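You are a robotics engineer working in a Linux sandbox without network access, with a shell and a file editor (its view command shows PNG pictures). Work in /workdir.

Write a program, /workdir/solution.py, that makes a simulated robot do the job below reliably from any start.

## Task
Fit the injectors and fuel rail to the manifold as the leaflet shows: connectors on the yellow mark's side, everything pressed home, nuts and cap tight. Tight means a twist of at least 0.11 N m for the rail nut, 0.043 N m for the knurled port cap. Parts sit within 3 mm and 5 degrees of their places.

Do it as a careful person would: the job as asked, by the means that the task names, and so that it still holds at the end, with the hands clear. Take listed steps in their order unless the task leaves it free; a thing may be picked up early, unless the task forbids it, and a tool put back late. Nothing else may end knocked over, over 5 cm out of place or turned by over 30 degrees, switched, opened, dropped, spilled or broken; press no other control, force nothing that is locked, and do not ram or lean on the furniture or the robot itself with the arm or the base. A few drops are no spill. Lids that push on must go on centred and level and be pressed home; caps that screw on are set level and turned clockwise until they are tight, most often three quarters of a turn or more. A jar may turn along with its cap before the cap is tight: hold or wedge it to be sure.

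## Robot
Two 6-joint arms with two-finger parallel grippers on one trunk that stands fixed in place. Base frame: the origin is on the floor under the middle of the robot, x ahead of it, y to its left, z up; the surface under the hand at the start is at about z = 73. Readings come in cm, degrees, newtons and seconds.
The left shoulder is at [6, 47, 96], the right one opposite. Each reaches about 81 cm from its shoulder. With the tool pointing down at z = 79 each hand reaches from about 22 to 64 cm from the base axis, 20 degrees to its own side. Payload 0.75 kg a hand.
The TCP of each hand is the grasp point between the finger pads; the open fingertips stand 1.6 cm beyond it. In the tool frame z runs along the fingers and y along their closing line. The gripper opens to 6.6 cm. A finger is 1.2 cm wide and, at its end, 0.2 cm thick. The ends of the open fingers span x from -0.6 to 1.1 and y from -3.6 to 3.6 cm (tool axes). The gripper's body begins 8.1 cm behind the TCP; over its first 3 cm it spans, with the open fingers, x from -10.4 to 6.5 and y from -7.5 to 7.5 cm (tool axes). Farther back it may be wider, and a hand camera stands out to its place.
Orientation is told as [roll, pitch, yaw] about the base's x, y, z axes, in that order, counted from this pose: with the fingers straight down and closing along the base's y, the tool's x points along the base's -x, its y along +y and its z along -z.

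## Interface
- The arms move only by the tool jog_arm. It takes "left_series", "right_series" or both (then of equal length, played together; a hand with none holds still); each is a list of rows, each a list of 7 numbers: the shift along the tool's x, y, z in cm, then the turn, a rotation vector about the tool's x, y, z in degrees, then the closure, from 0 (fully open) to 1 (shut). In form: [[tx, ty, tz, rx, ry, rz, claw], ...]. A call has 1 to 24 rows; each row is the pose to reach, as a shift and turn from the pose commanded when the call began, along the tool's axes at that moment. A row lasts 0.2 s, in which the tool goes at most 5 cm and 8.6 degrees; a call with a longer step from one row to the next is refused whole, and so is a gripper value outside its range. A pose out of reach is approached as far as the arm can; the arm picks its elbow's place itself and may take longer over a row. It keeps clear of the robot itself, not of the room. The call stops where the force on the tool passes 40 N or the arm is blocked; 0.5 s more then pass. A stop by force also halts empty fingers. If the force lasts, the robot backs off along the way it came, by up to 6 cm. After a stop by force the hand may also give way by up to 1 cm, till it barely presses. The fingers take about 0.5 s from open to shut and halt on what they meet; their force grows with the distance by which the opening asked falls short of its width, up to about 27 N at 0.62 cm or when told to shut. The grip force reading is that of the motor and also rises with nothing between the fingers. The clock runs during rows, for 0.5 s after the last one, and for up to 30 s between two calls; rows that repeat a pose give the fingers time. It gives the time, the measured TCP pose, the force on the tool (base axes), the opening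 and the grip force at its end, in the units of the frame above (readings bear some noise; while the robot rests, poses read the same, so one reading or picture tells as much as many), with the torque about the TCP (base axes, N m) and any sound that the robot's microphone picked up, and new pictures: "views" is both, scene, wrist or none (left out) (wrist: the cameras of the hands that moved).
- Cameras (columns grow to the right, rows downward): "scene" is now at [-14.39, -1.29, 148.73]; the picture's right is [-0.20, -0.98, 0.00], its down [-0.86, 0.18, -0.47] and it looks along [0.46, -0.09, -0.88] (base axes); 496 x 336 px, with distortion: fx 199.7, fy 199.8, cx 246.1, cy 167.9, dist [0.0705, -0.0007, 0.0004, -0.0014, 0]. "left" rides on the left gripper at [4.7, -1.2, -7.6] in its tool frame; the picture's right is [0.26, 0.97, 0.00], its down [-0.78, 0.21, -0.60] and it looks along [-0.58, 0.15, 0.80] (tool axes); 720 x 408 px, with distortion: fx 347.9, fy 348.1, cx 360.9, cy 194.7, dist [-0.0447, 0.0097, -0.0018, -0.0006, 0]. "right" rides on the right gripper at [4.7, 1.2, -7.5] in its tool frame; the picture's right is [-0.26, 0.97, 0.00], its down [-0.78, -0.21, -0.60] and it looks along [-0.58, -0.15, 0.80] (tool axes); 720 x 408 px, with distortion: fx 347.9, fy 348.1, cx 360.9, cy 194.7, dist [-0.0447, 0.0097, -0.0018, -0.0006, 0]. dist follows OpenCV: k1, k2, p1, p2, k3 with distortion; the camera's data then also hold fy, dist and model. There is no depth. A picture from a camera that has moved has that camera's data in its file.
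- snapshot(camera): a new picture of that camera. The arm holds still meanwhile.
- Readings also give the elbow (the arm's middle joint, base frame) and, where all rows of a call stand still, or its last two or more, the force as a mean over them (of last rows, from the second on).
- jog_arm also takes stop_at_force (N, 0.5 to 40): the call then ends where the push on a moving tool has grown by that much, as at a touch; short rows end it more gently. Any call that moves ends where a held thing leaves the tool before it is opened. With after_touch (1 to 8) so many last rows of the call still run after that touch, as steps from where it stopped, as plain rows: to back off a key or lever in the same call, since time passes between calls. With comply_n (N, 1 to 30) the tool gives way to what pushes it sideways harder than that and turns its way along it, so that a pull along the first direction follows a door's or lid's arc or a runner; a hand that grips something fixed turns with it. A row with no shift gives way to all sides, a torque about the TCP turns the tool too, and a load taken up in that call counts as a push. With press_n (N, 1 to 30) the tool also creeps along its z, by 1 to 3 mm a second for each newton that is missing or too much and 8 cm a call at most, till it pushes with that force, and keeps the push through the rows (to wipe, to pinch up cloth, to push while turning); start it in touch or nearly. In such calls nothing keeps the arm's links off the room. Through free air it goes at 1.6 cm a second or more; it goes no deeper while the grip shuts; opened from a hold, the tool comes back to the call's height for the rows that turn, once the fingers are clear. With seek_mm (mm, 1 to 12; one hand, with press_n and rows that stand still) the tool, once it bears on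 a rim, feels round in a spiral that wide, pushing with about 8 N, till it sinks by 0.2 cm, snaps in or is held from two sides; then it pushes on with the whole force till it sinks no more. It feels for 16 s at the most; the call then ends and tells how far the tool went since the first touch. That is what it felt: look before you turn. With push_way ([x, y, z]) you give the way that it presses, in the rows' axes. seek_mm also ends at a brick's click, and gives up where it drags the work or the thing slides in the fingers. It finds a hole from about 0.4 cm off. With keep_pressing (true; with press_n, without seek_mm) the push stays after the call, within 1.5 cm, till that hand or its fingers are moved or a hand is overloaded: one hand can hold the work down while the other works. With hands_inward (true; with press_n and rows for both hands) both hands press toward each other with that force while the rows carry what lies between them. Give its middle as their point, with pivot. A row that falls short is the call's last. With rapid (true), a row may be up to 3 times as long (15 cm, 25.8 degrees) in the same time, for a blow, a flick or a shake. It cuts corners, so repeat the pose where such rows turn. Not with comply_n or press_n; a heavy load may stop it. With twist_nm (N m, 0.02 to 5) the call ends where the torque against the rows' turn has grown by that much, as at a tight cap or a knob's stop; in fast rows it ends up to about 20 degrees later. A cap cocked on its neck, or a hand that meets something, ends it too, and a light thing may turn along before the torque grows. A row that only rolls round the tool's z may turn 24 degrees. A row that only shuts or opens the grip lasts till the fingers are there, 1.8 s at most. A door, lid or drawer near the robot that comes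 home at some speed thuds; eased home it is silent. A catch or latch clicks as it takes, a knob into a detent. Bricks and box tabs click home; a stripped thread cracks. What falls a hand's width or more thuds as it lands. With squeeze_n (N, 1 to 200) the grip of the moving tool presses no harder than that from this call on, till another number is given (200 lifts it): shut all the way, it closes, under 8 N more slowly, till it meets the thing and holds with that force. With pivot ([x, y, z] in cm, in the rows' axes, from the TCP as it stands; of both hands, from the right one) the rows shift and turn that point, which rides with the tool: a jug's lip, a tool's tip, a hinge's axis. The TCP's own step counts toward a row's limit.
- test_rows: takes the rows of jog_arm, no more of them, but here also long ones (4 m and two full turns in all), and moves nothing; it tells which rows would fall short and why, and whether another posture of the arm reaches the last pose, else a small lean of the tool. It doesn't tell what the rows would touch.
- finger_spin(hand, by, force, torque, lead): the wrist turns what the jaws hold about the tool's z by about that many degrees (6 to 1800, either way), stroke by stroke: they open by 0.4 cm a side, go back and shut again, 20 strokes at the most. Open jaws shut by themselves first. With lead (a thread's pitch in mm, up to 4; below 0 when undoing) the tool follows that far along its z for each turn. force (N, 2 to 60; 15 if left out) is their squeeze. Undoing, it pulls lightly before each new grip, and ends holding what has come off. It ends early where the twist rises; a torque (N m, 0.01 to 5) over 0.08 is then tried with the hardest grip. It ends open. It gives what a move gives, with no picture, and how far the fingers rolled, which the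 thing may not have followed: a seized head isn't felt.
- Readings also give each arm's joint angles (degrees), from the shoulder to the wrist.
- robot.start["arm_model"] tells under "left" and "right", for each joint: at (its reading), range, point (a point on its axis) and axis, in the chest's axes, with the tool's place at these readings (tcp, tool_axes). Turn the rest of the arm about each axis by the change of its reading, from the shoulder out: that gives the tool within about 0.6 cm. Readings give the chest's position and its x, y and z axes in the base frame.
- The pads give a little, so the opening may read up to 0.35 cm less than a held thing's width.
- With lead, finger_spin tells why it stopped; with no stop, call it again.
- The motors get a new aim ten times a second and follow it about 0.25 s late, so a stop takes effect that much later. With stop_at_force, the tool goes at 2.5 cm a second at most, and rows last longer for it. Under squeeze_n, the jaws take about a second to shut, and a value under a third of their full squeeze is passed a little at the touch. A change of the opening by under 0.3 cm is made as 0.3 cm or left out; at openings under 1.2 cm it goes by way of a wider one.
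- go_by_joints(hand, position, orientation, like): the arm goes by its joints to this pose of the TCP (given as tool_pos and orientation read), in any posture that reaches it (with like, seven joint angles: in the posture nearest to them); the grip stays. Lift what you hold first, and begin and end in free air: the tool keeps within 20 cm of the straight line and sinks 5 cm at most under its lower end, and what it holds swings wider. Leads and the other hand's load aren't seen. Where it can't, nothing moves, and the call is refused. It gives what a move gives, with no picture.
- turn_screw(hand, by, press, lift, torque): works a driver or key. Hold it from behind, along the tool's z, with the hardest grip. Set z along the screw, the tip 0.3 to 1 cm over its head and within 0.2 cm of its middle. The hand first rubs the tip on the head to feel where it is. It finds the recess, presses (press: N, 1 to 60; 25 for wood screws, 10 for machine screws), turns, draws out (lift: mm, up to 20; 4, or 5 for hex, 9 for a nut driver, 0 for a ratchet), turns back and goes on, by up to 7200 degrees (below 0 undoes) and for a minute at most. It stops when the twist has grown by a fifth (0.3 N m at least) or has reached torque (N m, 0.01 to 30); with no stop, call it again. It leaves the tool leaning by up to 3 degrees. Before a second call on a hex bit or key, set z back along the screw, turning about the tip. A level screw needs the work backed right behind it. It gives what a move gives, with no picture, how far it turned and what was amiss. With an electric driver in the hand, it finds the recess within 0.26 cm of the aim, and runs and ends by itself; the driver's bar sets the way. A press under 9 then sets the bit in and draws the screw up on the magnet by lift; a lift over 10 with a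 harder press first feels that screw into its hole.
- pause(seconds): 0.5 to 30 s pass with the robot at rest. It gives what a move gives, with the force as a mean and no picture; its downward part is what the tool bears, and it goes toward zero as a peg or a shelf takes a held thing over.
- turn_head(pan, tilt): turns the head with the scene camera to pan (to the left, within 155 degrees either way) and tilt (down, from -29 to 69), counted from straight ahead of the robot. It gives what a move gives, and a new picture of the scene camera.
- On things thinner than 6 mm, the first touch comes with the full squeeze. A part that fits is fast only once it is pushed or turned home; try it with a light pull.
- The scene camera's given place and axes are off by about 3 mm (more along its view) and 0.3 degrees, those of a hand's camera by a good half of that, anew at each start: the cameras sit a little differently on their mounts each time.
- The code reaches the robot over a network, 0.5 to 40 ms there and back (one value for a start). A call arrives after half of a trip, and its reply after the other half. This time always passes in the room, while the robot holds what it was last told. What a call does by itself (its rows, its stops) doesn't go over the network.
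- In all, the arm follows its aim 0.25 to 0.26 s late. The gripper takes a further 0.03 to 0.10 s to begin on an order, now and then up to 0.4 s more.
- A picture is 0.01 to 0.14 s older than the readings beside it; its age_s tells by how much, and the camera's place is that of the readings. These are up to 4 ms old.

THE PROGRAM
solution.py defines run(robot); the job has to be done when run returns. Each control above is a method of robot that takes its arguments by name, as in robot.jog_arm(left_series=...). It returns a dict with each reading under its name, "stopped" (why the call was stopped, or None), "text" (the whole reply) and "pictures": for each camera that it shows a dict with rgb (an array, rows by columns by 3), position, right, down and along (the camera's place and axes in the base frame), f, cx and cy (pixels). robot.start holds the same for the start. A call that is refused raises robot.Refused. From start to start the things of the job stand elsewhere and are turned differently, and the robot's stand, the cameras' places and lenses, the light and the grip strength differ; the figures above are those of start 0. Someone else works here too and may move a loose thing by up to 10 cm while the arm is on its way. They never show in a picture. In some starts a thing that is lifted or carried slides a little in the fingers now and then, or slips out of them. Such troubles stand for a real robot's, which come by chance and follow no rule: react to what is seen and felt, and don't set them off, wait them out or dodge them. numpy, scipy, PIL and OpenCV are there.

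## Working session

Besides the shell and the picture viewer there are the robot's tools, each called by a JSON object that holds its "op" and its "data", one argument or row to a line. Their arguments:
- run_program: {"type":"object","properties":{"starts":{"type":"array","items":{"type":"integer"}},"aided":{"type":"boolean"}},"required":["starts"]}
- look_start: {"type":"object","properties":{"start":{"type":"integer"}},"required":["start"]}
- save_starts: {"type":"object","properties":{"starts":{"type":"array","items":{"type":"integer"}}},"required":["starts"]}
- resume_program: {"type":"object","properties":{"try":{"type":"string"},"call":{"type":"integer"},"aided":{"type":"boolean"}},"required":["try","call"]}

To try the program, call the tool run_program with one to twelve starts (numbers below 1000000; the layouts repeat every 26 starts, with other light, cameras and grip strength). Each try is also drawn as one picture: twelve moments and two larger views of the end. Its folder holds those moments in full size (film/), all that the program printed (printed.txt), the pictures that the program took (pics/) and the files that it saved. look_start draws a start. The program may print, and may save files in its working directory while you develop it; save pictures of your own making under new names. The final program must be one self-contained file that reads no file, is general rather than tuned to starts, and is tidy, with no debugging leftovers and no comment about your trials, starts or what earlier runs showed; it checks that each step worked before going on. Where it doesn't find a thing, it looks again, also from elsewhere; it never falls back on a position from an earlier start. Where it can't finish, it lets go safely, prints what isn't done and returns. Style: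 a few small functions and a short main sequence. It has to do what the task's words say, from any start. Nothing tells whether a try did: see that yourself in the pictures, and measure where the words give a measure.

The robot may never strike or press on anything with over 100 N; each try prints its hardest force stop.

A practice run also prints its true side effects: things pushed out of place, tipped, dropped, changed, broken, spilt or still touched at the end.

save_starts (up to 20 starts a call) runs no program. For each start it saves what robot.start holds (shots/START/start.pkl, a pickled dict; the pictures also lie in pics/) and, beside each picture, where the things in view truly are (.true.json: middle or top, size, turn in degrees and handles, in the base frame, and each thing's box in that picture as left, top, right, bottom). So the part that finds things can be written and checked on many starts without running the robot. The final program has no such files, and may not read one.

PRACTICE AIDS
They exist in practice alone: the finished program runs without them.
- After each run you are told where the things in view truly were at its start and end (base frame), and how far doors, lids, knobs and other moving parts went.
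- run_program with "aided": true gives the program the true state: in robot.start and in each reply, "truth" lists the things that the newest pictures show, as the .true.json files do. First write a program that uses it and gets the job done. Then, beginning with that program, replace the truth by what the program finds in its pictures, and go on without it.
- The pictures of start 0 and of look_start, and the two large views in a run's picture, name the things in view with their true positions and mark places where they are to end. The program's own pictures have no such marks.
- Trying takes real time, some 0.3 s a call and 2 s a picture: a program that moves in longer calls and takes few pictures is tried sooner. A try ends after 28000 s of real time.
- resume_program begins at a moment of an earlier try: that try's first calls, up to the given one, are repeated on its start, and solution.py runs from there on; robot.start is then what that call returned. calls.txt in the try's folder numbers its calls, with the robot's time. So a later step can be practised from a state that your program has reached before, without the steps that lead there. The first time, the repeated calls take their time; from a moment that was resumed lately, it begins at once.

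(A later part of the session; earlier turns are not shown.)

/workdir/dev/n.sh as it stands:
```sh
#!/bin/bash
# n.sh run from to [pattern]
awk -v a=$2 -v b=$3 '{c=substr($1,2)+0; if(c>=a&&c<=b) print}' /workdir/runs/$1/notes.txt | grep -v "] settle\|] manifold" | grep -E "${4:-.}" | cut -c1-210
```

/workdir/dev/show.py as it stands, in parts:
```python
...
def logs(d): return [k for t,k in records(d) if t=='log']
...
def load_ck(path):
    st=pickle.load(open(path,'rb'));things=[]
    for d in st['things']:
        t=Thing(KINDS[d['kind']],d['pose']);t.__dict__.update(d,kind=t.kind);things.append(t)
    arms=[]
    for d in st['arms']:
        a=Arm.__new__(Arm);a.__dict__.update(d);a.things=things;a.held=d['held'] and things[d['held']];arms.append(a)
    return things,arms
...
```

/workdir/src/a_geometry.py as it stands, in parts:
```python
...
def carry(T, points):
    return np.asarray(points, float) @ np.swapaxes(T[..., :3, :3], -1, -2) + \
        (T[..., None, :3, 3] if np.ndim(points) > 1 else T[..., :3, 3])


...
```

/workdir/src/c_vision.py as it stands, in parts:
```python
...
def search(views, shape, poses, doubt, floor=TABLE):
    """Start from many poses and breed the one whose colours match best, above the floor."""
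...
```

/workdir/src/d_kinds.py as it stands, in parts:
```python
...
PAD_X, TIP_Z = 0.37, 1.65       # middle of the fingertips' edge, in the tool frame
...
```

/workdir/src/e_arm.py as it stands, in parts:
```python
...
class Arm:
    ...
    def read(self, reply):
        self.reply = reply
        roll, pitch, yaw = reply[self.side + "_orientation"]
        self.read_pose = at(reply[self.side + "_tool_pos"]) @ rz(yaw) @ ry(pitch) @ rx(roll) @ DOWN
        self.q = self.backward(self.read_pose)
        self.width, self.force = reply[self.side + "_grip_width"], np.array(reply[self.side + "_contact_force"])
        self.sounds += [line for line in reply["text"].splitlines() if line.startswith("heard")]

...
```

View /workdir/runs/029_start12/fits1.jpg

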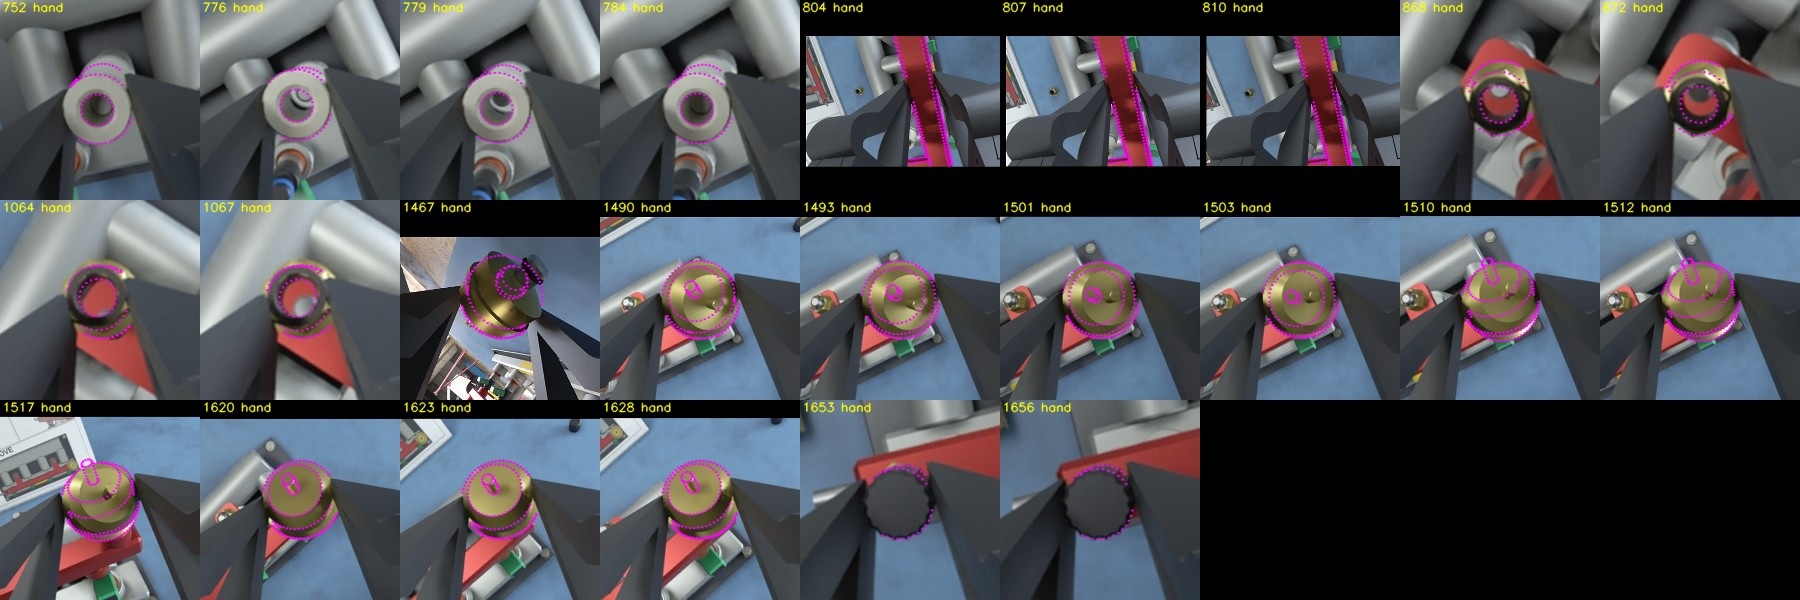

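```bash
cd /workdir && python3 - <<'E'
import glob,os,re,time
d='runs/029_start12'
pics=sorted(int(os.path.basename(p).split('_')[0]) for p in glob.glob(d+'/pics/*.png'))
print(pics[:10],pics[-3:])
ck=sorted((int(re.search(r'ck_(\d+)',f)[1]),os.path.getmtime(f)) for f in glob.glob(d+'/ck_*'))
calls=open(d+'/calls.txt').read().split('\n');print(calls[:3])
for (a,ta),(b,tb) in zip(ck,ck[1:]):
    n=sum('snapshot' in c for c in calls[a:b]);print(time.strftime('%H:%M',time.gmtime(tb)),b-a,n,round(tb-ta),round((tb-ta)/(b-a),1),end=' | ')
E
cat runs/029_start17/notes.txt | cut -c1-250; dev/n.sh 029_start1 0 2000 "hover" | awk '{print $3,$4}' | tr '\n' ';'
```

```text
[0, 0, 0, 4, 7, 8, 12, 15, 17, 21] [1812, 1821, 1823]
['1 4.2 s jog_arm', '2 6.3 s jog_arm', '3 7.4 s turn_head']
06:28 4 2 46 11.5 | 06:31 64 15 181 2.8 | 06:34 55 10 177 3.2 | 06:38 67 14 222 3.3 | 06:42 73 16 244 3.3 | 06:44 43 9 143 3.3 | 06:47 59 13 204 3.5 | 06:51 73 16 206 2.8 | 06:53 35 8 138 3.9 | 06:58 77 20 267 3.5 | 06:58 10 3 42 4.2 | 07:01 62 20 158 2.5 | 07:02 28 8 84 3.0 | 07:04 32 8 127 4.0 | 07:08 62 10 209 3.4 | 07:10 28 6 100 3.6 | 07:21 169 15 710 4.2 | 07:23 24 6 98 4.1 | 07:36 167 15 757 4.5 | 07:39 76 35 226 3.0 | 07:52 210 76 728 3.5 | 07:58 112 43 395 3.5 | [3] overview [36.1  -0.17 72.99] 0.7 [61.75  0.59 73.  ] 7.92 0.88
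[9]    ! jog_arm stopped in row 13 (left hand): the force on the tool passed its limit at 40 N (the readings are from after the stop); 
[9] cpu 4.64
0.78 0.81;0.78 0.82;0.78 0.8;0.74 0.91;0.81 0.78;0.8 0.85;0.7 0.69;0.7 0.71;0.65 0.62;0.62 0.56;0.66 0.17;0.64 0.13;0.65 0.62;0.64 0.52;0.61 0.29;0.61 0.17;0.62 0.64;0.61 0.7;0.69 0.22;0.66 -0.01;0.66 0.26;0.65 0.07;0.65 0.28;0.63 0.15;0.64 0.29;0.62 0.13;0.66 0.24;0.67 0.01;0.68 0.18;0.68 0.06;0.66 0.25;0.65 0.13;
```

View /workdir/runs/029_start17/film.png

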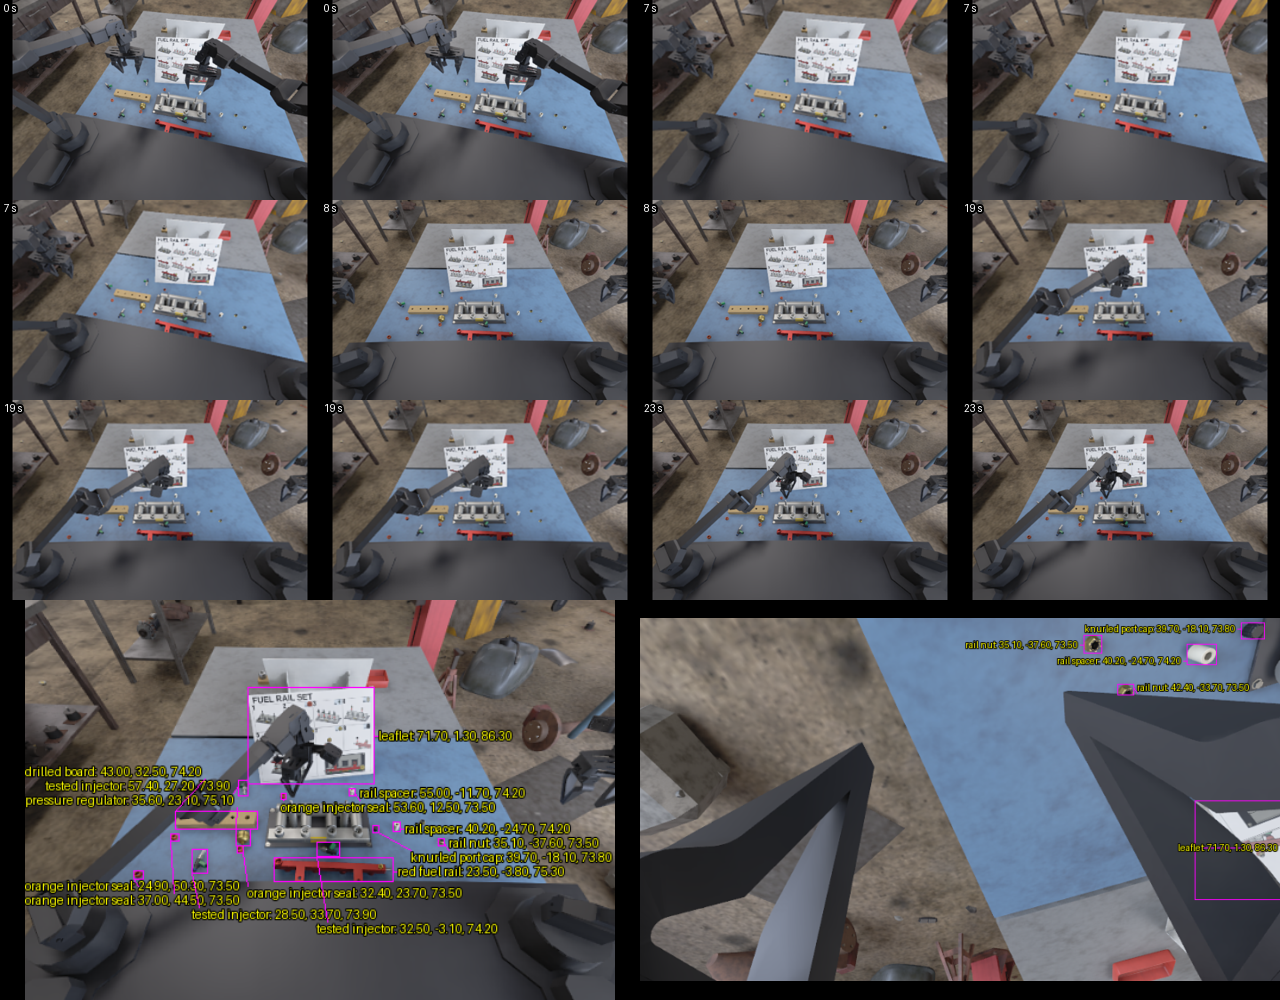

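```bash
cd /workdir && cat > dev/t46.py <<'E'
exec(open('/workdir/dev/show.py').read().split("if __name__")[0])
rows=[]
for d in sorted(glob.glob('runs/029*')):
    L=logs(d[5:]);prev=None
    for c,name,kw,rep,ex in L:
        if name!='jog_arm': continue
        side='left' if 'left_series' in kw else 'right'
        A=Arm.__new__(Arm);A.shoulder=np.array([6,47*(1 if side=='left' else -1),96.]);A.side=side;A.sounds=[];A.read(dict(rep,text=''))
        rows.append((*A.q,np.linalg.norm(A.force),A.read_pose[2,3]))
        if rep['stopped'] and 'force' in rep['stopped']: print(d,c,side,'q',A.q,'F',A.force,'at',A.read_pose[:3,3],len(kw[side+'_series']),rep['stopped'][:60],'prev',prev)
        prev=A.q
R=np.array(rows);R=R[R[:,7]>88]
for lo,hi in((20,28),(28,32),(32,36),(36,42),(42,50),(50,70),(70,170)):
    k=(R[:,2]>lo)&(R[:,2]<=hi)
    if k.any(): print('elbow',lo,hi,k.sum(),np.percentile(R[k,6],[50,90,100]))
for lo,hi in((0,14),(14,18),(18,25),(25,40),(40,130)):
    k=(R[:,4]>lo)&(R[:,4]<=hi)
    if k.any(): print('wrist',lo,hi,k.sum(),np.percentile(R[k,6],[50,90,100]))
E
python3 dev/t46.py; awk 'NR==106||NR==412||NR==878||NR==1047||NR==1314||NR==1524' runs/029_start12/calls.txt; dev/n.sh 029_start26 1200 2000 "TROUBLE|DONE|plan|!|check seat|pressed|inspect|find|SLID|UNSET|shut|hover|lowered" | head -40
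```

```text
runs/029_start17 9 left q [-46.36  63.21  14.57  -7.42 117.37  59.  ] F [ 18.7 -19.4   7.5] at [41.29  6.68 91.42] 23 stopped in row 13 (left hand): the force on the tool passed  prev [-58.57  57.68  15.08  22.3  113.44 136.02]
runs/029_start26 930 right q [ 48.55  47.2   62.92  25.23  37.21 133.71] F [-4.9 -5.4  0.1] at [45.44  5.43 85.95] 3 stopped in row 3 (right hand): the force on the tool passed  prev [ 48.47  47.23  62.95  25.51  37.19 133.57]
runs/029_start5 208 left q [-10.3   62.27  51.8  -17.28  35.22 124.18] F [ 5.5 -0.1 -0.3] at [71.44 31.63 75.75] 4 stopped in row 1 (left hand): the force on the tool passed i prev [-10.36  61.91  52.56 -17.19  35.34 123.88]
elbow 20 28 12 [21.59 25.04 27.38]
elbow 28 32 16 [24.42 27.25 32.28]
elbow 32 36 35 [22.97 27.81 34.19]
elbow 36 42 80 [21.32 24.81 26.54]
elbow 42 50 68 [20.99 23.21 27.33]
elbow 50 70 261 [17.22 21.75 27.52]
elbow 70 170 1121 [11.19 15.97 30.51]
wrist 0 14 4 [14.56 18.01 18.12]
wrist 14 18 11 [12.2  17.48 17.52]
wrist 18 25 21 [12.56 16.15 18.73]
wrist 25 40 162 [12.42 15.98 19.62]
wrist 40 130 1399 [12.33 21.51 34.19]
106 231.8 s snapshot
412 681.7 s snapshot
878 1345.2 s jog_arm
1047 1682.6 s snapshot
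1314 2202.9 s snapshot
1524 2584.6 s jog_arm
[1206] UNSETTLED [0.17 0.22 0.22 0.14 0.23]
[1238] UNSETTLED [0.24 0.18 0.27 0.22 0.24]
[1314] UNSETTLED [0.18 0.14 0.16 0.16 0.25]
[1362] UNSETTLED [0.15 0.17 0.16 0.13 0.24]
[1378] DONE nut | true [50.7, -13.0] z [85.0, 86.0] tilt 0 yaw -68 mine-true [0.9 1.  0.1]
[1384] inspect regulator 0.33 [50.7  19.6  75.92] 108.03 | true [48.0, 16.7] z [71.7, 78.3] tilt 107 yaw 168 mine-true [1.1 1.2 0.2]
[1384] plan regulator left relay cost 0.0 3.39 pitch 120.0 top False hold 0
[1387] hover 0.59 0.74 [-0.04  0.03 -0.02] [ 0.87 -0.87  0.1 ]
[1389] hover 0.45 0.61 [ 0.03 -0.06  0.05] [-0.71  0.25  0.88]
[1396] shut 3.94 33.1 [0.13 0.03 0.01] [-0.27  0.26 -0.19]
[1406]    ! jog_arm heard: thud
[1411] inspect regulator 0.02 [29.07 -7.1  78.4 ] 117.3 | true [-55.4, -75.7] z [-1.0, 5.2] tilt 78 yaw -114 mine-true [82.2 70.1 73.2]
[1417] find regulator missing 1 [0.08 0.05]
[1473] find regulator missing 1 [0.09 0.07 0.05]
[1532] find regulator missing 1 [0.07 0.06 0.05 0.04]
[1641] find regulator missing 0 [0.13 0.12 0.12 0.04]
[1646] inspect regulator 0.05 [19.65 20.88 75.72] 106.63 | true [-54.9, -75.0] z [-1.3, 5.5] tilt 78 yaw -112 mine-true [75.3 98.8 72.9]
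[1652] find regulator missing 1 [0.04]
[1652] find regulator missing 0 [0.11 0.11 0.1  0.04]
[1656] inspect regulator 0.07 [19.31 29.34 74.55] 77.48 | true [-54.9, -75.0] z [-1.3, 5.5] tilt 78 yaw -112 mine-true [ 78.  107.5  73.1]
[1662] find regulator missing 1 [0.04]
[1662] find regulator missing 0 [0.14 0.13 0.11 0.09]
[1666] inspect regulator 0.04 [19.5  19.61 74.17] 79.14 | true [-54.9, -75.0] z [-1.3, 5.5] tilt 78 yaw -112 mine-true [76.3 92.2 73. ]
[1672] find regulator missing 0 [0.14]
[1676] inspect regulator 0.04 [24.47 44.11 73.99] 63.21 | true [-54.9, -75.0] z [-1.3, 5.5] tilt 78 yaw -112 mine-true [ 79.8 123.3  73. ]
[1682] find regulator missing 0 [0.12 0.12 0.12 0.09]
[1687] inspect regulator 0.05 [22.12 36.83 75.02] 88.97 | true [-54.9, -75.0] z [-1.3, 5.5] tilt 78 yaw -112 mine-true [ 74.3 108.9  73. ]
[1690]    ! jog_arm left hand out of reach, approached as far as the arm can: row 8 (row 8: the arm would meet the robot's body; short by 0.6 cm and 6.0 degrees)
[1693] find regulator missing 0 [0.14 0.13 0.12 0.11]
[1693] TROUBLE no loose regulator was found
[1697] inspect regulator 0.03 [21.58 23.45 77.44] 115.29 | true [-54.9, -75.0] z [-1.3, 5.5] tilt 78 yaw -112 mine-true [76.4 93.7 72.9]
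[1703] find regulator missing 1 [0.06]
[1756] find regulator missing 1 [0.06 0.03]
[1813] find regulator missing 0 [0.17 0.06 0.04 0.04]
[1818] inspect regulator 0.05 [22.69 49.48 75.79] 106.79 | true [-54.9, -75.0] z [-1.3, 5.5] tilt 78 yaw -112 mine-true [ 77.4 123.6  75.4]
[1824] find regulator missing 1 [0.08]
[1824] find regulator missing 0 [0.18 0.05 0.05 0.04 0.03]
[1828] inspect regulator 0.05 [24.74 51.35 75.78] 106.98 | true [-54.9, -75.0] z [-1.3, 5.5] tilt 78 yaw -112 mine-true [ 76.6 123.8  73.6]
[1834] find regulator missing 0 [0.14 0.05 0.05 0.04 0.04]
[1838] inspect regulator 0.07 [23.11 47.75 75.14] 80.65 | true [-54.9, -75.0] z [-1.3, 5.5] tilt 78 yaw -112 mine-true [ 78.9 123.8  74.1]
```

```bash
cd /workdir && dev/n.sh 029_start26 1396 1407; cat > dev/calls.py <<'E'
exec(open('/workdir/dev/show.py').read().split("if __name__")[0])
import re
d=sys.argv[1];a,b=map(int,sys.argv[2:4])
ck=sorted(glob.glob(f'runs/{d}/ck_*'),key=lambda f:int(re.search(r'ck_(\d+)',f)[1]))[0]
things,arms=load_ck(ck)
for c,name,kw,rep,ex in logs(d):
    if a<=c<=b and name=='jog_arm':
        A=arms['right_series' in kw];A.sounds=[];A.read(dict(rep,text=''));T=A.pose;rows=kw[A.side+'_series']
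        print(c,A.side[0],len(rows),'claw',round(rows[-1][6],2),'tip',carry(T,(PAD_X,0,TIP_Z)),'z',T[:3,2],'F',A.force,'w',A.width,rep[A.side+'_grip_force'],'t',rep['clock'],(rep['stopped'] or '')[:60])
E
python3 dev/calls.py 029_start26 1394 1408; python3 dev/show.py 029_start26 1380-1405 model; cp v/o.jpg v/o1.jpg; python3 dev/show.py 029_start12 1251-1254 1308-1318 1449-1467 model;  dev/n.sh 029_start5 100 260 | head -70
```

```text
[1396] shut 3.94 33.1 [0.13 0.03 0.01] [-0.27  0.26 -0.19]
[1398] travel room 0.66 0.46
[1400] in hand 0 [0.37 0.36 0.2 ] [0.61 0.54 0.35] [ 0.05 -0.07 -0.1 ] [1.65 0.8  0.25]
[1400]    in hand | true [25.8, -6.4] z [73.9, 80.9] tilt 71 yaw 53 mine-true [0.8 1.2 0.1]
[1406]    ! jog_arm heard: thud
1394 l 4 claw 0.3 tip [48.7  17.35 74.47] z [ 0.12 -0.42 -0.9 ] F [-7.5  5.   5.9] w 4.67 0.1 t 2341.0 
1395 l 4 claw 0.3 tip [48.75 17.17 74.47] z [ 0.12 -0.41 -0.9 ] F [-8.3  4.7  5.5] w 4.67 0.2 t 2342.3 
1396 l 4 claw 1.0 tip [48.84 17.21 74.51] z [ 0.13 -0.41 -0.9 ] F [-9.7  5.3  4.6] w 3.94 33.1 t 2343.8 
1397 l 4 claw 1.0 tip [48.99 17.19 77.54] z [ 0.13 -0.41 -0.9 ] F [ 9.2 -5.5 -9.8] w 3.94 32.7 t 2345.2 
1398 l 2 claw 1.0 tip [49.11 17.14 79.24] z [ 0.14 -0.41 -0.9 ] F [ 7.5 -4.2 -9.2] w 3.94 32.8 t 2346.1 
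1399 l 21 claw 1.0 tip [26.9  -6.16 77.35] z [-0.11 -0.75 -0.65] F [ 1.  -0.5  3.3] w 3.94 33.4 t 2351.0 
1401 l 2 claw 1.0 tip [27.24 -6.44 75.21] z [-0.09 -0.77 -0.63] F [-4.3  8.   5.3] w 3.94 32.6 t 2352.3 
1402 l 4 claw 1.0 tip [26.97 -6.73 75.35] z [-0.1  -0.77 -0.63] F [-4.9  8.9  5.8] w 3.94 32.7 t 2353.6 
1403 l 4 claw 1.0 tip [27.07 -6.47 75.61] z [-0.1  -0.77 -0.63] F [-3.1  5.9  5.4] w 3.94 32.6 t 2355.0 
1404 l 2 claw 1.0 tip [27.12 -6.52 75.16] z [-0.09 -0.77 -0.63] F [-5.5  7.5  8.6] w 3.94 33.2 t 2355.9 
1405 l 4 claw 0.24 tip [27.1  -6.48 75.01] z [-0.09 -0.77 -0.63] F [-5.2  6.1  8.1] w 5.05 0.3 t 2357.4 
1406 l 4 claw 0.24 tip [27.21 -6.5  78.05] z [-0.09 -0.77 -0.63] F [  4.2  -9.4 -10.3] w 5.05 0.0 t 2358.7 
1407 l 2 claw 0.24 tip [27.2  -6.46 79.6 ] z [-0.09 -0.77 -0.63] F [  5.7 -10.1 -10.3] w 5.05 0.1 t 2359.8 
1408 l 9 claw 0.0 tip [27.73 -2.75 82.49] z [-0.32 -0.13 -0.94] F [-9.9 16.1  0.7] w 6.61 0.1 t 2362.1 
[103] inspect seal 0.59 [42.96 23.94 73.03] 0.68 | true [42.4, 23.6] z [73.0, 74.1] tilt 0 yaw 44 mine-true [0.6 0.3 0.1]
[103] plan seal left direct cost 0.0 2.54 pitch 37.5 top True hold 0
[105] hover 0.77 0.77 [-0.04 -0.11 -0.15] [ 0.34 -0.31  0.  ]
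[107] hover 0.74 0.78 [-0.   -0.02  0.04] [ 0.16 -0.33  0.  ]
[111] shut 1.75 2.7 [-0.08  0.15  0.04] [-0.26  0.06 -0.  ]
[115] in hand 0 [0.69 0.71 0.44] [0.95 0.96 0.73] [-0.07  0.   -0.16] [ 0.14  2.78 -0.04]
[115]    in hand | true [56.4, -4.0] z [79.7, 80.8] tilt 0 yaw -51 mine-true [ 0.4  0.3 -0.1]
[118] in hand 0 [0.7  0.69 0.42] [0.98 0.96 0.7 ] [-0.01  0.01 -0.06] [ 0.31 -0.12 -0.05]
[118]    in hand | true [56.5, -4.0] z [78.2, 79.3] tilt 2 yaw -51 mine-true [ 0.4  0.2 -0.2]
[121] in hand 0 [0.68 0.68 0.38] [0.96 0.96 0.66] [-0.01  0.   -0.03] [-0.03 -0.42 -0.02]
[121]    in hand | true [56.7, -4.1] z [77.3, 78.5] tilt 2 yaw -51 mine-true [ 0.4  0.3 -0.2]
[121] lowered [ 0.12 -0.04  0.47] [-9.4  8.4  6.7]
[123] in hand 0 [0.72 0.72 0.46] [1.01 1.01 0.79] [ 0.   -0.    0.02] [0.24 0.77 0.02]
[123]    in hand | true [56.6, -3.9] z [77.5, 78.7] tilt 2 yaw -50 mine-true [ 0.4  0.3 -0.2]
[129] in hand 0 [0.7  0.7  0.43] [1.   1.   0.74] [-0.02  0.01 -0.03] [-0.12 -1.87 -0.06]
[129]    in hand | true [56.6, -4.1] z [77.3, 78.6] tilt 3 yaw -50 mine-true [ 0.5  0.2 -0.3]
[129] lowered [ 0.09 -0.11  0.41] [-17.2  16.    6.4]
[131] in hand 0 [0.66 0.66 0.54] [0.95 0.95 0.93] [-0.01 -0.01 -0.02] [-0.4   0.01  0.04]
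[131]    in hand | true [56.7, -4.1] z [77.8, 79.1] tilt 3 yaw -50 mine-true [ 0.4  0.3 -0.4]
[136] in hand 0 [0.65 0.63 0.41] [0.93 0.88 0.72] [-0.02  0.01 -0.06] [-0.35 -0.31 -0.05]
[136]    in hand | true [56.7, -4.1] z [77.4, 78.5] tilt 1 yaw -50 mine-true [ 0.4  0.2 -0.4]
[136] lowered [ 0.15 -0.13  0.32] [-8.7  8.2  5.2]
[141] travel room 0.46 0.4
[154] push 6.0 [ 3.  7. 13. 16. 18. 23. 30.] [0.23 0.59 0.7  0.73 0.75 0.76 0.78] [ 0.17 -0.17] [ 7.3  3.9 35.5]
[155] pressed 0.02 tilt 39.83
[157] DONE seal | true [56.5, -4.0] z [76.8, 77.9] tilt 0 yaw -51 mine-true [0.6 0.3 0. ]
[157] CHECKPOINT before seal cpu 52
[163] inspect seal 0.58 [51.87 34.65 72.99] 0.7 | true [51.3, 34.4] z [73.0, 74.1] tilt 0 yaw 105 mine-true [0.6 0.2 0. ]
[163] plan seal left direct cost 0.0 1.63 pitch 30.0 top True hold 0
[165] hover 0.77 0.74 [ 0.06  0.07 -0.06] [ 0.31 -0.26 -0.  ]
[167] hover 0.72 0.73 [-0.02 -0.02  0.05] [ 0.38 -0.68 -0.01]
[171] shut 1.71 2.5 [0.01 0.09 0.04] [-0.14  0.18 -0.19]
[174] in hand 0 [0.73 0.73 0.48] [0.95 0.96 0.78] [ 0.    0.   -0.08] [ 0.46  1.16 -0.03]
[174]    in hand | true [56.6, 3.9] z [80.2, 81.4] tilt 2 yaw 5 mine-true [ 0.5  0.3 -0.1]
[177] in hand 0 [0.77 0.77 0.47] [1.03 1.03 0.77] [-0.01  0.   -0.02] [ 0.26 -0.3   0.  ]
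[177]    in hand | true [56.5, 4.1] z [78.3, 79.5] tilt 3 yaw 6 mine-true [ 0.4  0.3 -0.2]
[182] SLID 1 [0.57 0.64 0.46] [0.73 0.92 0.77] [ 0.03 -0.04  0.54] [ 0.22 -8.72  0.43]
[182]    in hand | true [56.5, 4.0] z [77.0, 78.4] tilt 8 yaw 5 mine-true [0.4 0.3 0.3]
[182] lowered [-0.11  0.11  0.85] [-9.9  9.1  7.8]
[184] in hand 0 [0.72 0.69 0.31] [1.02 0.98 0.54] [-0.08 -0.   -0.04] [ 0.36  3.32 -0.09]
[184]    in hand | true [56.5, 4.1] z [77.2, 78.4] tilt 3 yaw 6 mine-true [0.4 0.3 0.3]
[184] TROUBLE the seal has slid too far in the fingers
[184] CHECKPOINT trouble cpu 55
[187] SLID 1 [0.52 0.62 0.31] [0.7  0.82 0.5 ] [-0.12  0.05 -0.59] [ 0.88  3.19 -0.14]
[187]    in hand | true [25.4, 1.5] z [75.5, 78.3] tilt 82 yaw 131 mine-true [0.4 0.  0.1]
[191]    ! jog_arm heard: thud, thud
[196] inspect seal 0.22 [72.14 30.81 73.82] 90.03 | true [71.9, 30.9] z [73.0, 74.1] tilt 0 yaw 177 mine-true [0.5 0.4 0.3]
[196] plan seal left relay cost 9.11 4.79 pitch 90.0 top True hold 0
[198] hover 0.35 0.88 [-0.01  0.09 -0.16] [ 0.13 -0.07 -0.52]
[200] hover 0.3 0.85 [ 0.02 -0.03 -0.1 ] [ 0.14 -0.08 -0.94]
[207] UNSETTLED [  0.36   0.32 -16.4  -11.3    0.19]
[208]    ! jog_arm stopped in row 1 (left hand): the force on the tool passed its limit at 40 N (the readings are from after the stop); 
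[208] width 0.34 1.85
[208] TROUBLE the fingers missed the seal
[208] CHECKPOINT trouble cpu 57
[215] inspect seal 0.56 [54.86 40.92 73.  ] 0.43 | true [54.3, 40.6] z [73.0, 74.1] tilt 0 yaw 4 mine-true [0.6 0.3 0. ]
[215] plan seal left direct cost 0.0 1.63 pitch 30.0 top True hold 0
[218] hover 0.78 0.69 [-0.11  0.03 -0.17] [-0.42 -0.38  0.  ]
[220] hover 0.76 0.71 [-0.02 -0.01  0.05] [-0.96  0.05 -0.  ]
[226] shut 1.71 2.8 [ 0.08 -0.14 -0.09] [ 0.31  0.31 -0.03]
[231] in hand 0 [0.74 0.74 0.32] [0.98 0.97 0.5 ] [ 0.01 -0.   -0.  ] [ 0.49  0.78 -0.03]
[231]    in hand | true [56.7, 4.3] z [79.7, 80.9] tilt 2 yaw 36 mine-true [ 0.4  0.2 -0.1]
[234] in hand 0 [0.75 0.75 0.43] [0.98 0.99 0.71] [ 0.01  0.01 -0.02] [ 0.22  0.61 -0.02]
[234]    in hand | true [56.6, 4.1] z [78.2, 79.4] tilt 3 yaw 37 mine-true [ 0.5  0.3 -0.2]
[237] SLID 1 [0.59 0.59 0.48] [0.72 0.86 0.84] [-0.07 -0.02  0.1 ] [ -1.01 -12.44  -0.52]
[237]    in hand | true [56.5, 4.0] z [77.0, 78.4] tilt 11 yaw 36 mine-true [ 0.5  0.3 -0.1]
[237] lowered [-0.09  0.1   0.4 ] [-3.   2.6  6.3]
[239] in hand 0 [0.72 0.67 0.29] [1.03 0.94 0.49] [-0.04  0.04 -0.08] [ 0.    5.09 -0.09]
[239]    in hand | true [56.4, 4.2] z [77.3, 78.7] tilt 8 yaw 36 mine-true [ 0.5  0.3 -0.2]
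[245] in hand 0 [0.7  0.63 0.42] [0.94 0.95 0.72] [-0.03 -0.   -0.13] [-0.12 -0.71  0.  ]
```

View /workdir/v/o1.jpg

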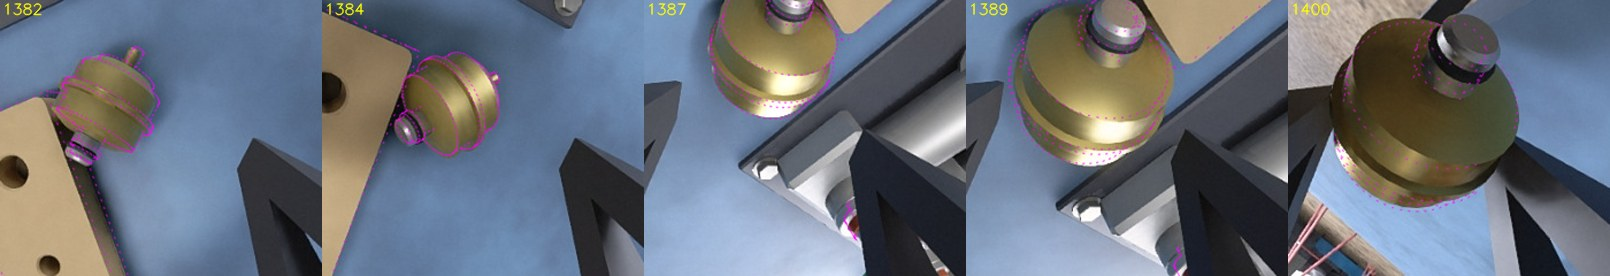

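View /workdir/v/o.jpg

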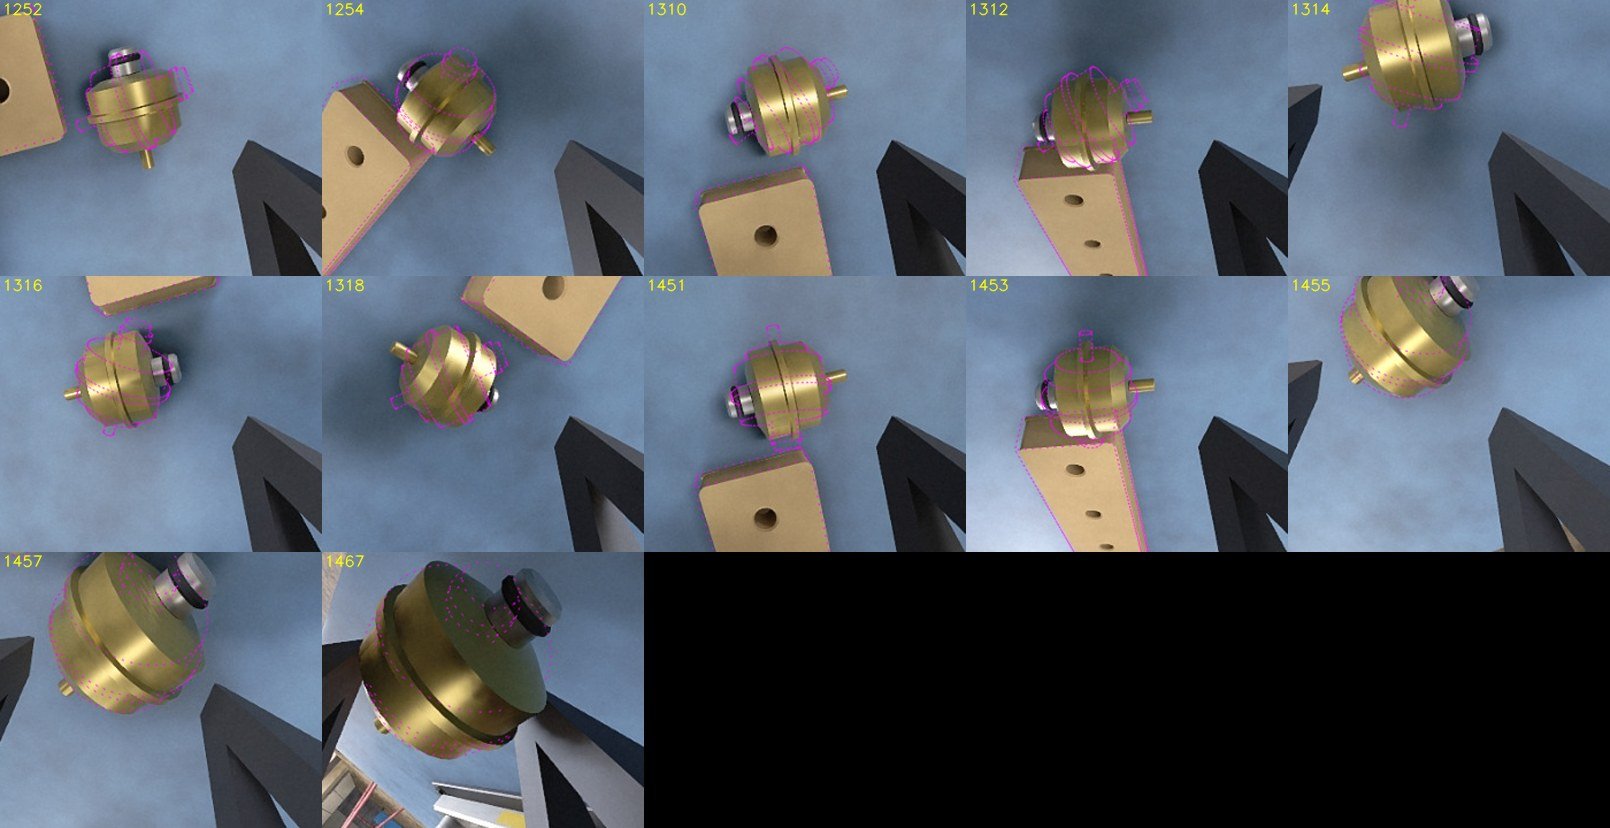

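```bash
cd /workdir && python3 - <<'E'
import glob,re
for d in sorted(glob.glob('runs/029*')):
    L=open(d+'/notes.txt').read().split('\n');kind=None;out=[]
    for i,l in enumerate(L):
        w=l.split()
        if len(w)<3: continue
        if w[1]=='plan' and w[2]!='stroke':
            kind=w[2]
            if kind=='seal' and w[4]=='direct': out.append(f'\n {w[0]} {w[3][0]} p{w[9]}:')
        if kind!='seal': continue
        if w[1]=='lowered':
            m=re.search(r'true \[(.*?), (.*?)\] z \[(.*?), (.*?)\] tilt (\d+).*mine-true \[(.*)\]',L[i-1]);z=(float(m[3])+float(m[4]))/2-77.35
            out.append(f' ({m[1]},{m[2]} h{z:.2f} t{m[5]} mine {re.search(r"lowered .(.*?)]",l)[1].split()[2]} F{l.split()[-1][:-1] or l.split()[-2]})')
        if w[1]=='pressed': out.append(' P'+w[2])
        if w[1]=='DONE': out.append(' DONE'+re.search(r'true (.*) yaw',l)[1])
        if w[1]=='TROUBLE': out.append(' TROUBLE')
    print(d,''.join(out)[:1500])
E
python3 dev/show.py 029_start12 126-148 ; cp v/o.jpg v/o1.jpg; python3 dev/show.py 029_start5 115-142 174-187 194-200
```

```text
runs/029_start1 
 [115] l p22.5: (46.5,4.0 h0.45 t2 mine 0.36 F8.1) P-0.05 DONE[46.5, 4.0] z [76.8, 77.9] tilt 0
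 [163] l p30.0: (46.5,-4.1 h0.50 t1 mine 0.54 F7.2) (46.5,-4.0 h0.35 t11 mine 0.44 F7.5) (46.7,-3.8 h0.60 t1 mine 0.46 F8.7) (46.3,-3.9 h0.50 t12 mine 0.18 F7.5) P-0.22 DONE[46.5, -4.0] z [76.8, 78.0] tilt 4
 [241] l p22.5: (46.7,12.0 h0.55 t2 mine 0.42 F9.4) (46.4,12.0 h0.45 t2 mine 0.2 F8.8) P-0.06 DONE[46.5, 12.0] z [76.8, 78.0] tilt 3
 [299] l p37.5: (46.6,-12.1 h0.60 t1 mine 0.38 F4.1) P-0.06 DONE[46.5, -12.0] z [76.8, 77.9] tilt 0
runs/029_start12 
 [114] r p22.5: (41.4,-13.0 h0.45 t11 mine 0.43 F13.6) (41.4,-13.0 h0.40 t15 mine 0.48 F13.5) (41.4,-12.9 h0.45 t21 mine 0.72 F15.2) (41.2,-12.9 h0.50 t26 mine 0.9 F18.9) (41.1,-12.8 h0.60 t33 mine 1.15 F20.6) TROUBLE
 [187] l p37.5: (41.5,-13.0 h0.45 t2 mine 0.27 F6.7) P-0.02 DONE[41.5, -13.0] z [76.8, 77.9] tilt 0
 [256] r p22.5: (41.4,-21.1 h0.45 t2 mine 0.38 F10.1) P0.1 DONE[41.5, -21.0] z [76.8, 77.9] tilt 0
 [323] r p22.5: (41.5,-29.0 h0.30 t1 mine 0.42 F8.5) (41.4,-29.0 h0.35 t19 mine 0.29 F9.8) P0.0 DONE[41.5, -29.0] z [76.8, 77.9] tilt 0
 [373] r p22.5: (41.5,-37.0 h0.45 t1 mine 0.25 F8.) P0.05 DONE[41.5, -37.0] z [76.8, 77.9] tilt 0
runs/029_start17 
runs/029_start22 
 [131] l p22.5: (41.5,-0.8 h0.50 t6 mine 0.34 F7.7) P-0.02 DONE[41.5, -1.0] z [76.8, 77.9] tilt 0
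 [179] l p22.5: (41.6,7.2 h0.55 t2 mine 0.41 F10.) (41.6,7.0 h0.60 t1 mine 0.47 F8.2) (41.5,7.1 h0.55 t1 mine 0.55 F14.6) (41.6,7.1 h0.55 t1 mine 0.55 F16.6) (41.4,6.9 h0.60 t2 mine 0.54 F11.) TROUBLE
 [255] l p30.0: (41.4,7.2 h0.55 t7 mine 0.34 F10.6) P-0.03 DONE[41.5, 7.0] z [76.8, 77.9] tilt 0
 [304] l p30.0: (41.5,-9.0 h0.40 t5 mine 0.29 F5.4) P0.19 DONE[41.5, -9.0] z [76.8, 77.9] tilt 0
 [358] r p22.5: (41.4,-16.9 h0.40 t5 mine 0.32 F12.4) P-0.01 DONE[41.5, -17.0] z [76.8, 77.9] tilt 0
runs/029_start26 
 [113] l p22.5: (46.5,-1.1 h0.40 t3 mine 0.33 F7.9) P0.09 DONE[46.5, -1.0] z [76.8, 77.9] tilt 0
 [166] l p30.0: (46.9,-8.8 h0.60 t1 mine 0.67 F10.7) (46.6,-9.0 h0.65 t2 mine 0.59 F6.6) (46.7,-9.1 h0.65 t3 mine 0.54 F6.5) (46.6,-9.1 h0.65 t2 mine 0.45 F7.1) (46.6,-9.0 h0.55 t3 mine 0.63 F6.4) TROUBLE
 [243] l p37.5: TROUBLE
 [252] l p37.5: (46.6,-9.1 h0.60 t1 mine 0.44 F5.2) (46.5,-8.9 h0.60 t0 mine 0.33 F6.6) P0.02 DONE[46.5, -9.0] z [76.8, 78.0] tilt 3
 [308] l p22.5: (46.6,7.0 h0.35 t1 mine 0.3 F8.1) P0.05 DONE[46.5, 7.0] z [76.8, 77.9] tilt 0
 [388] r p22.5: (46.5,-17.0 h0.45 t1 mine 0.37 F9.1) P0.07 DONE[46.5, -17.0] z [76.8, 77.9] tilt 0
runs/029_start4 
 [117] l p37.5: (41.5,-1.0 h0.45 t1 mine 0.21 F7.2) P-0.03 DONE[41.5, -1.0] z [76.8, 77.9] tilt 1
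 [164] l p22.5: (41.4,7.1 h0.45 t14 mine 0.33 F9.3) P-0.03 DONE[41.5, 6.9] z [76.8, 77.9] tilt 0
 [206] l p30.0: (41.6,-9.0 h0.40 t4 mine 0.34 F8.3) P0.1 DONE[41.5, -9.1] z [76.8, 77.9] tilt 0
 [273] r p22.5: (41.4,-17.0 h0.45 t1 mine 0.22 F9.6) P0.02 DONE[41.5, -17.0] z [76.8, 77.9] tilt 0
runs/029_start5 
 [103] l p37.5: (56.7,-4.1 h0.55 t2 mine 0.47 F6.7) (56.6,-4.1 h0.60 t3 mine 0.41 F6.4) (56.7,-4.1 h0.60 t1 mine 0.32 F5.2) P0.02 DONE[56.5, -4.0] z [76.8, 77.9] tilt 0
 [163] l p30.0: (56.5,4.0 h0.35 t8 mine 0.85 F7.8) TROUBLE TROUBLE
 [215] l p30.0: (56.5,4.0 h0.35 t11 mine 0.4 F6.3) (56.5,3.9 h0.45 t1 mine 0.2 F7.6) P-0.1 DONE[56.5, 3.9] z [76.8, 77.9] tilt 0 TROUBLE TROUBLE TROUBLE
 [748] r p30.0: TROUBLE TROUBLE TROUBLE TROUBLE
runs/029_start8 
 [106] l p37.5: (41.6,-13.0 h0.55 t2 mine 0.36 F6.7) P0.12 DONE[41.5, -13.0] z [76.8, 77.9] tilt 0
 [170] r p22.5: (41.5,-21.0 h0.40 t1 mine 0.39 F10.5) (41.5,-21.1 h0.50 t1 mine 0.37 F10.7) P0.02 DONE[41.5, -21.0] z [76.8, 77.9] tilt 0
 [224] r p22.5: (41.5,-29.0 h0.40 t1 mine 0.34 F10.2) P0.01 DONE[41.5, -29.0] z [76.8, 77.9] tilt 0
 [293] r p22.5: (41.5,-37.0 h0.45 t1 mine 0.32 F9.7) P-0.03 DONE[41.5, -37.1] z [76.8, 77.9] tilt 0
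```

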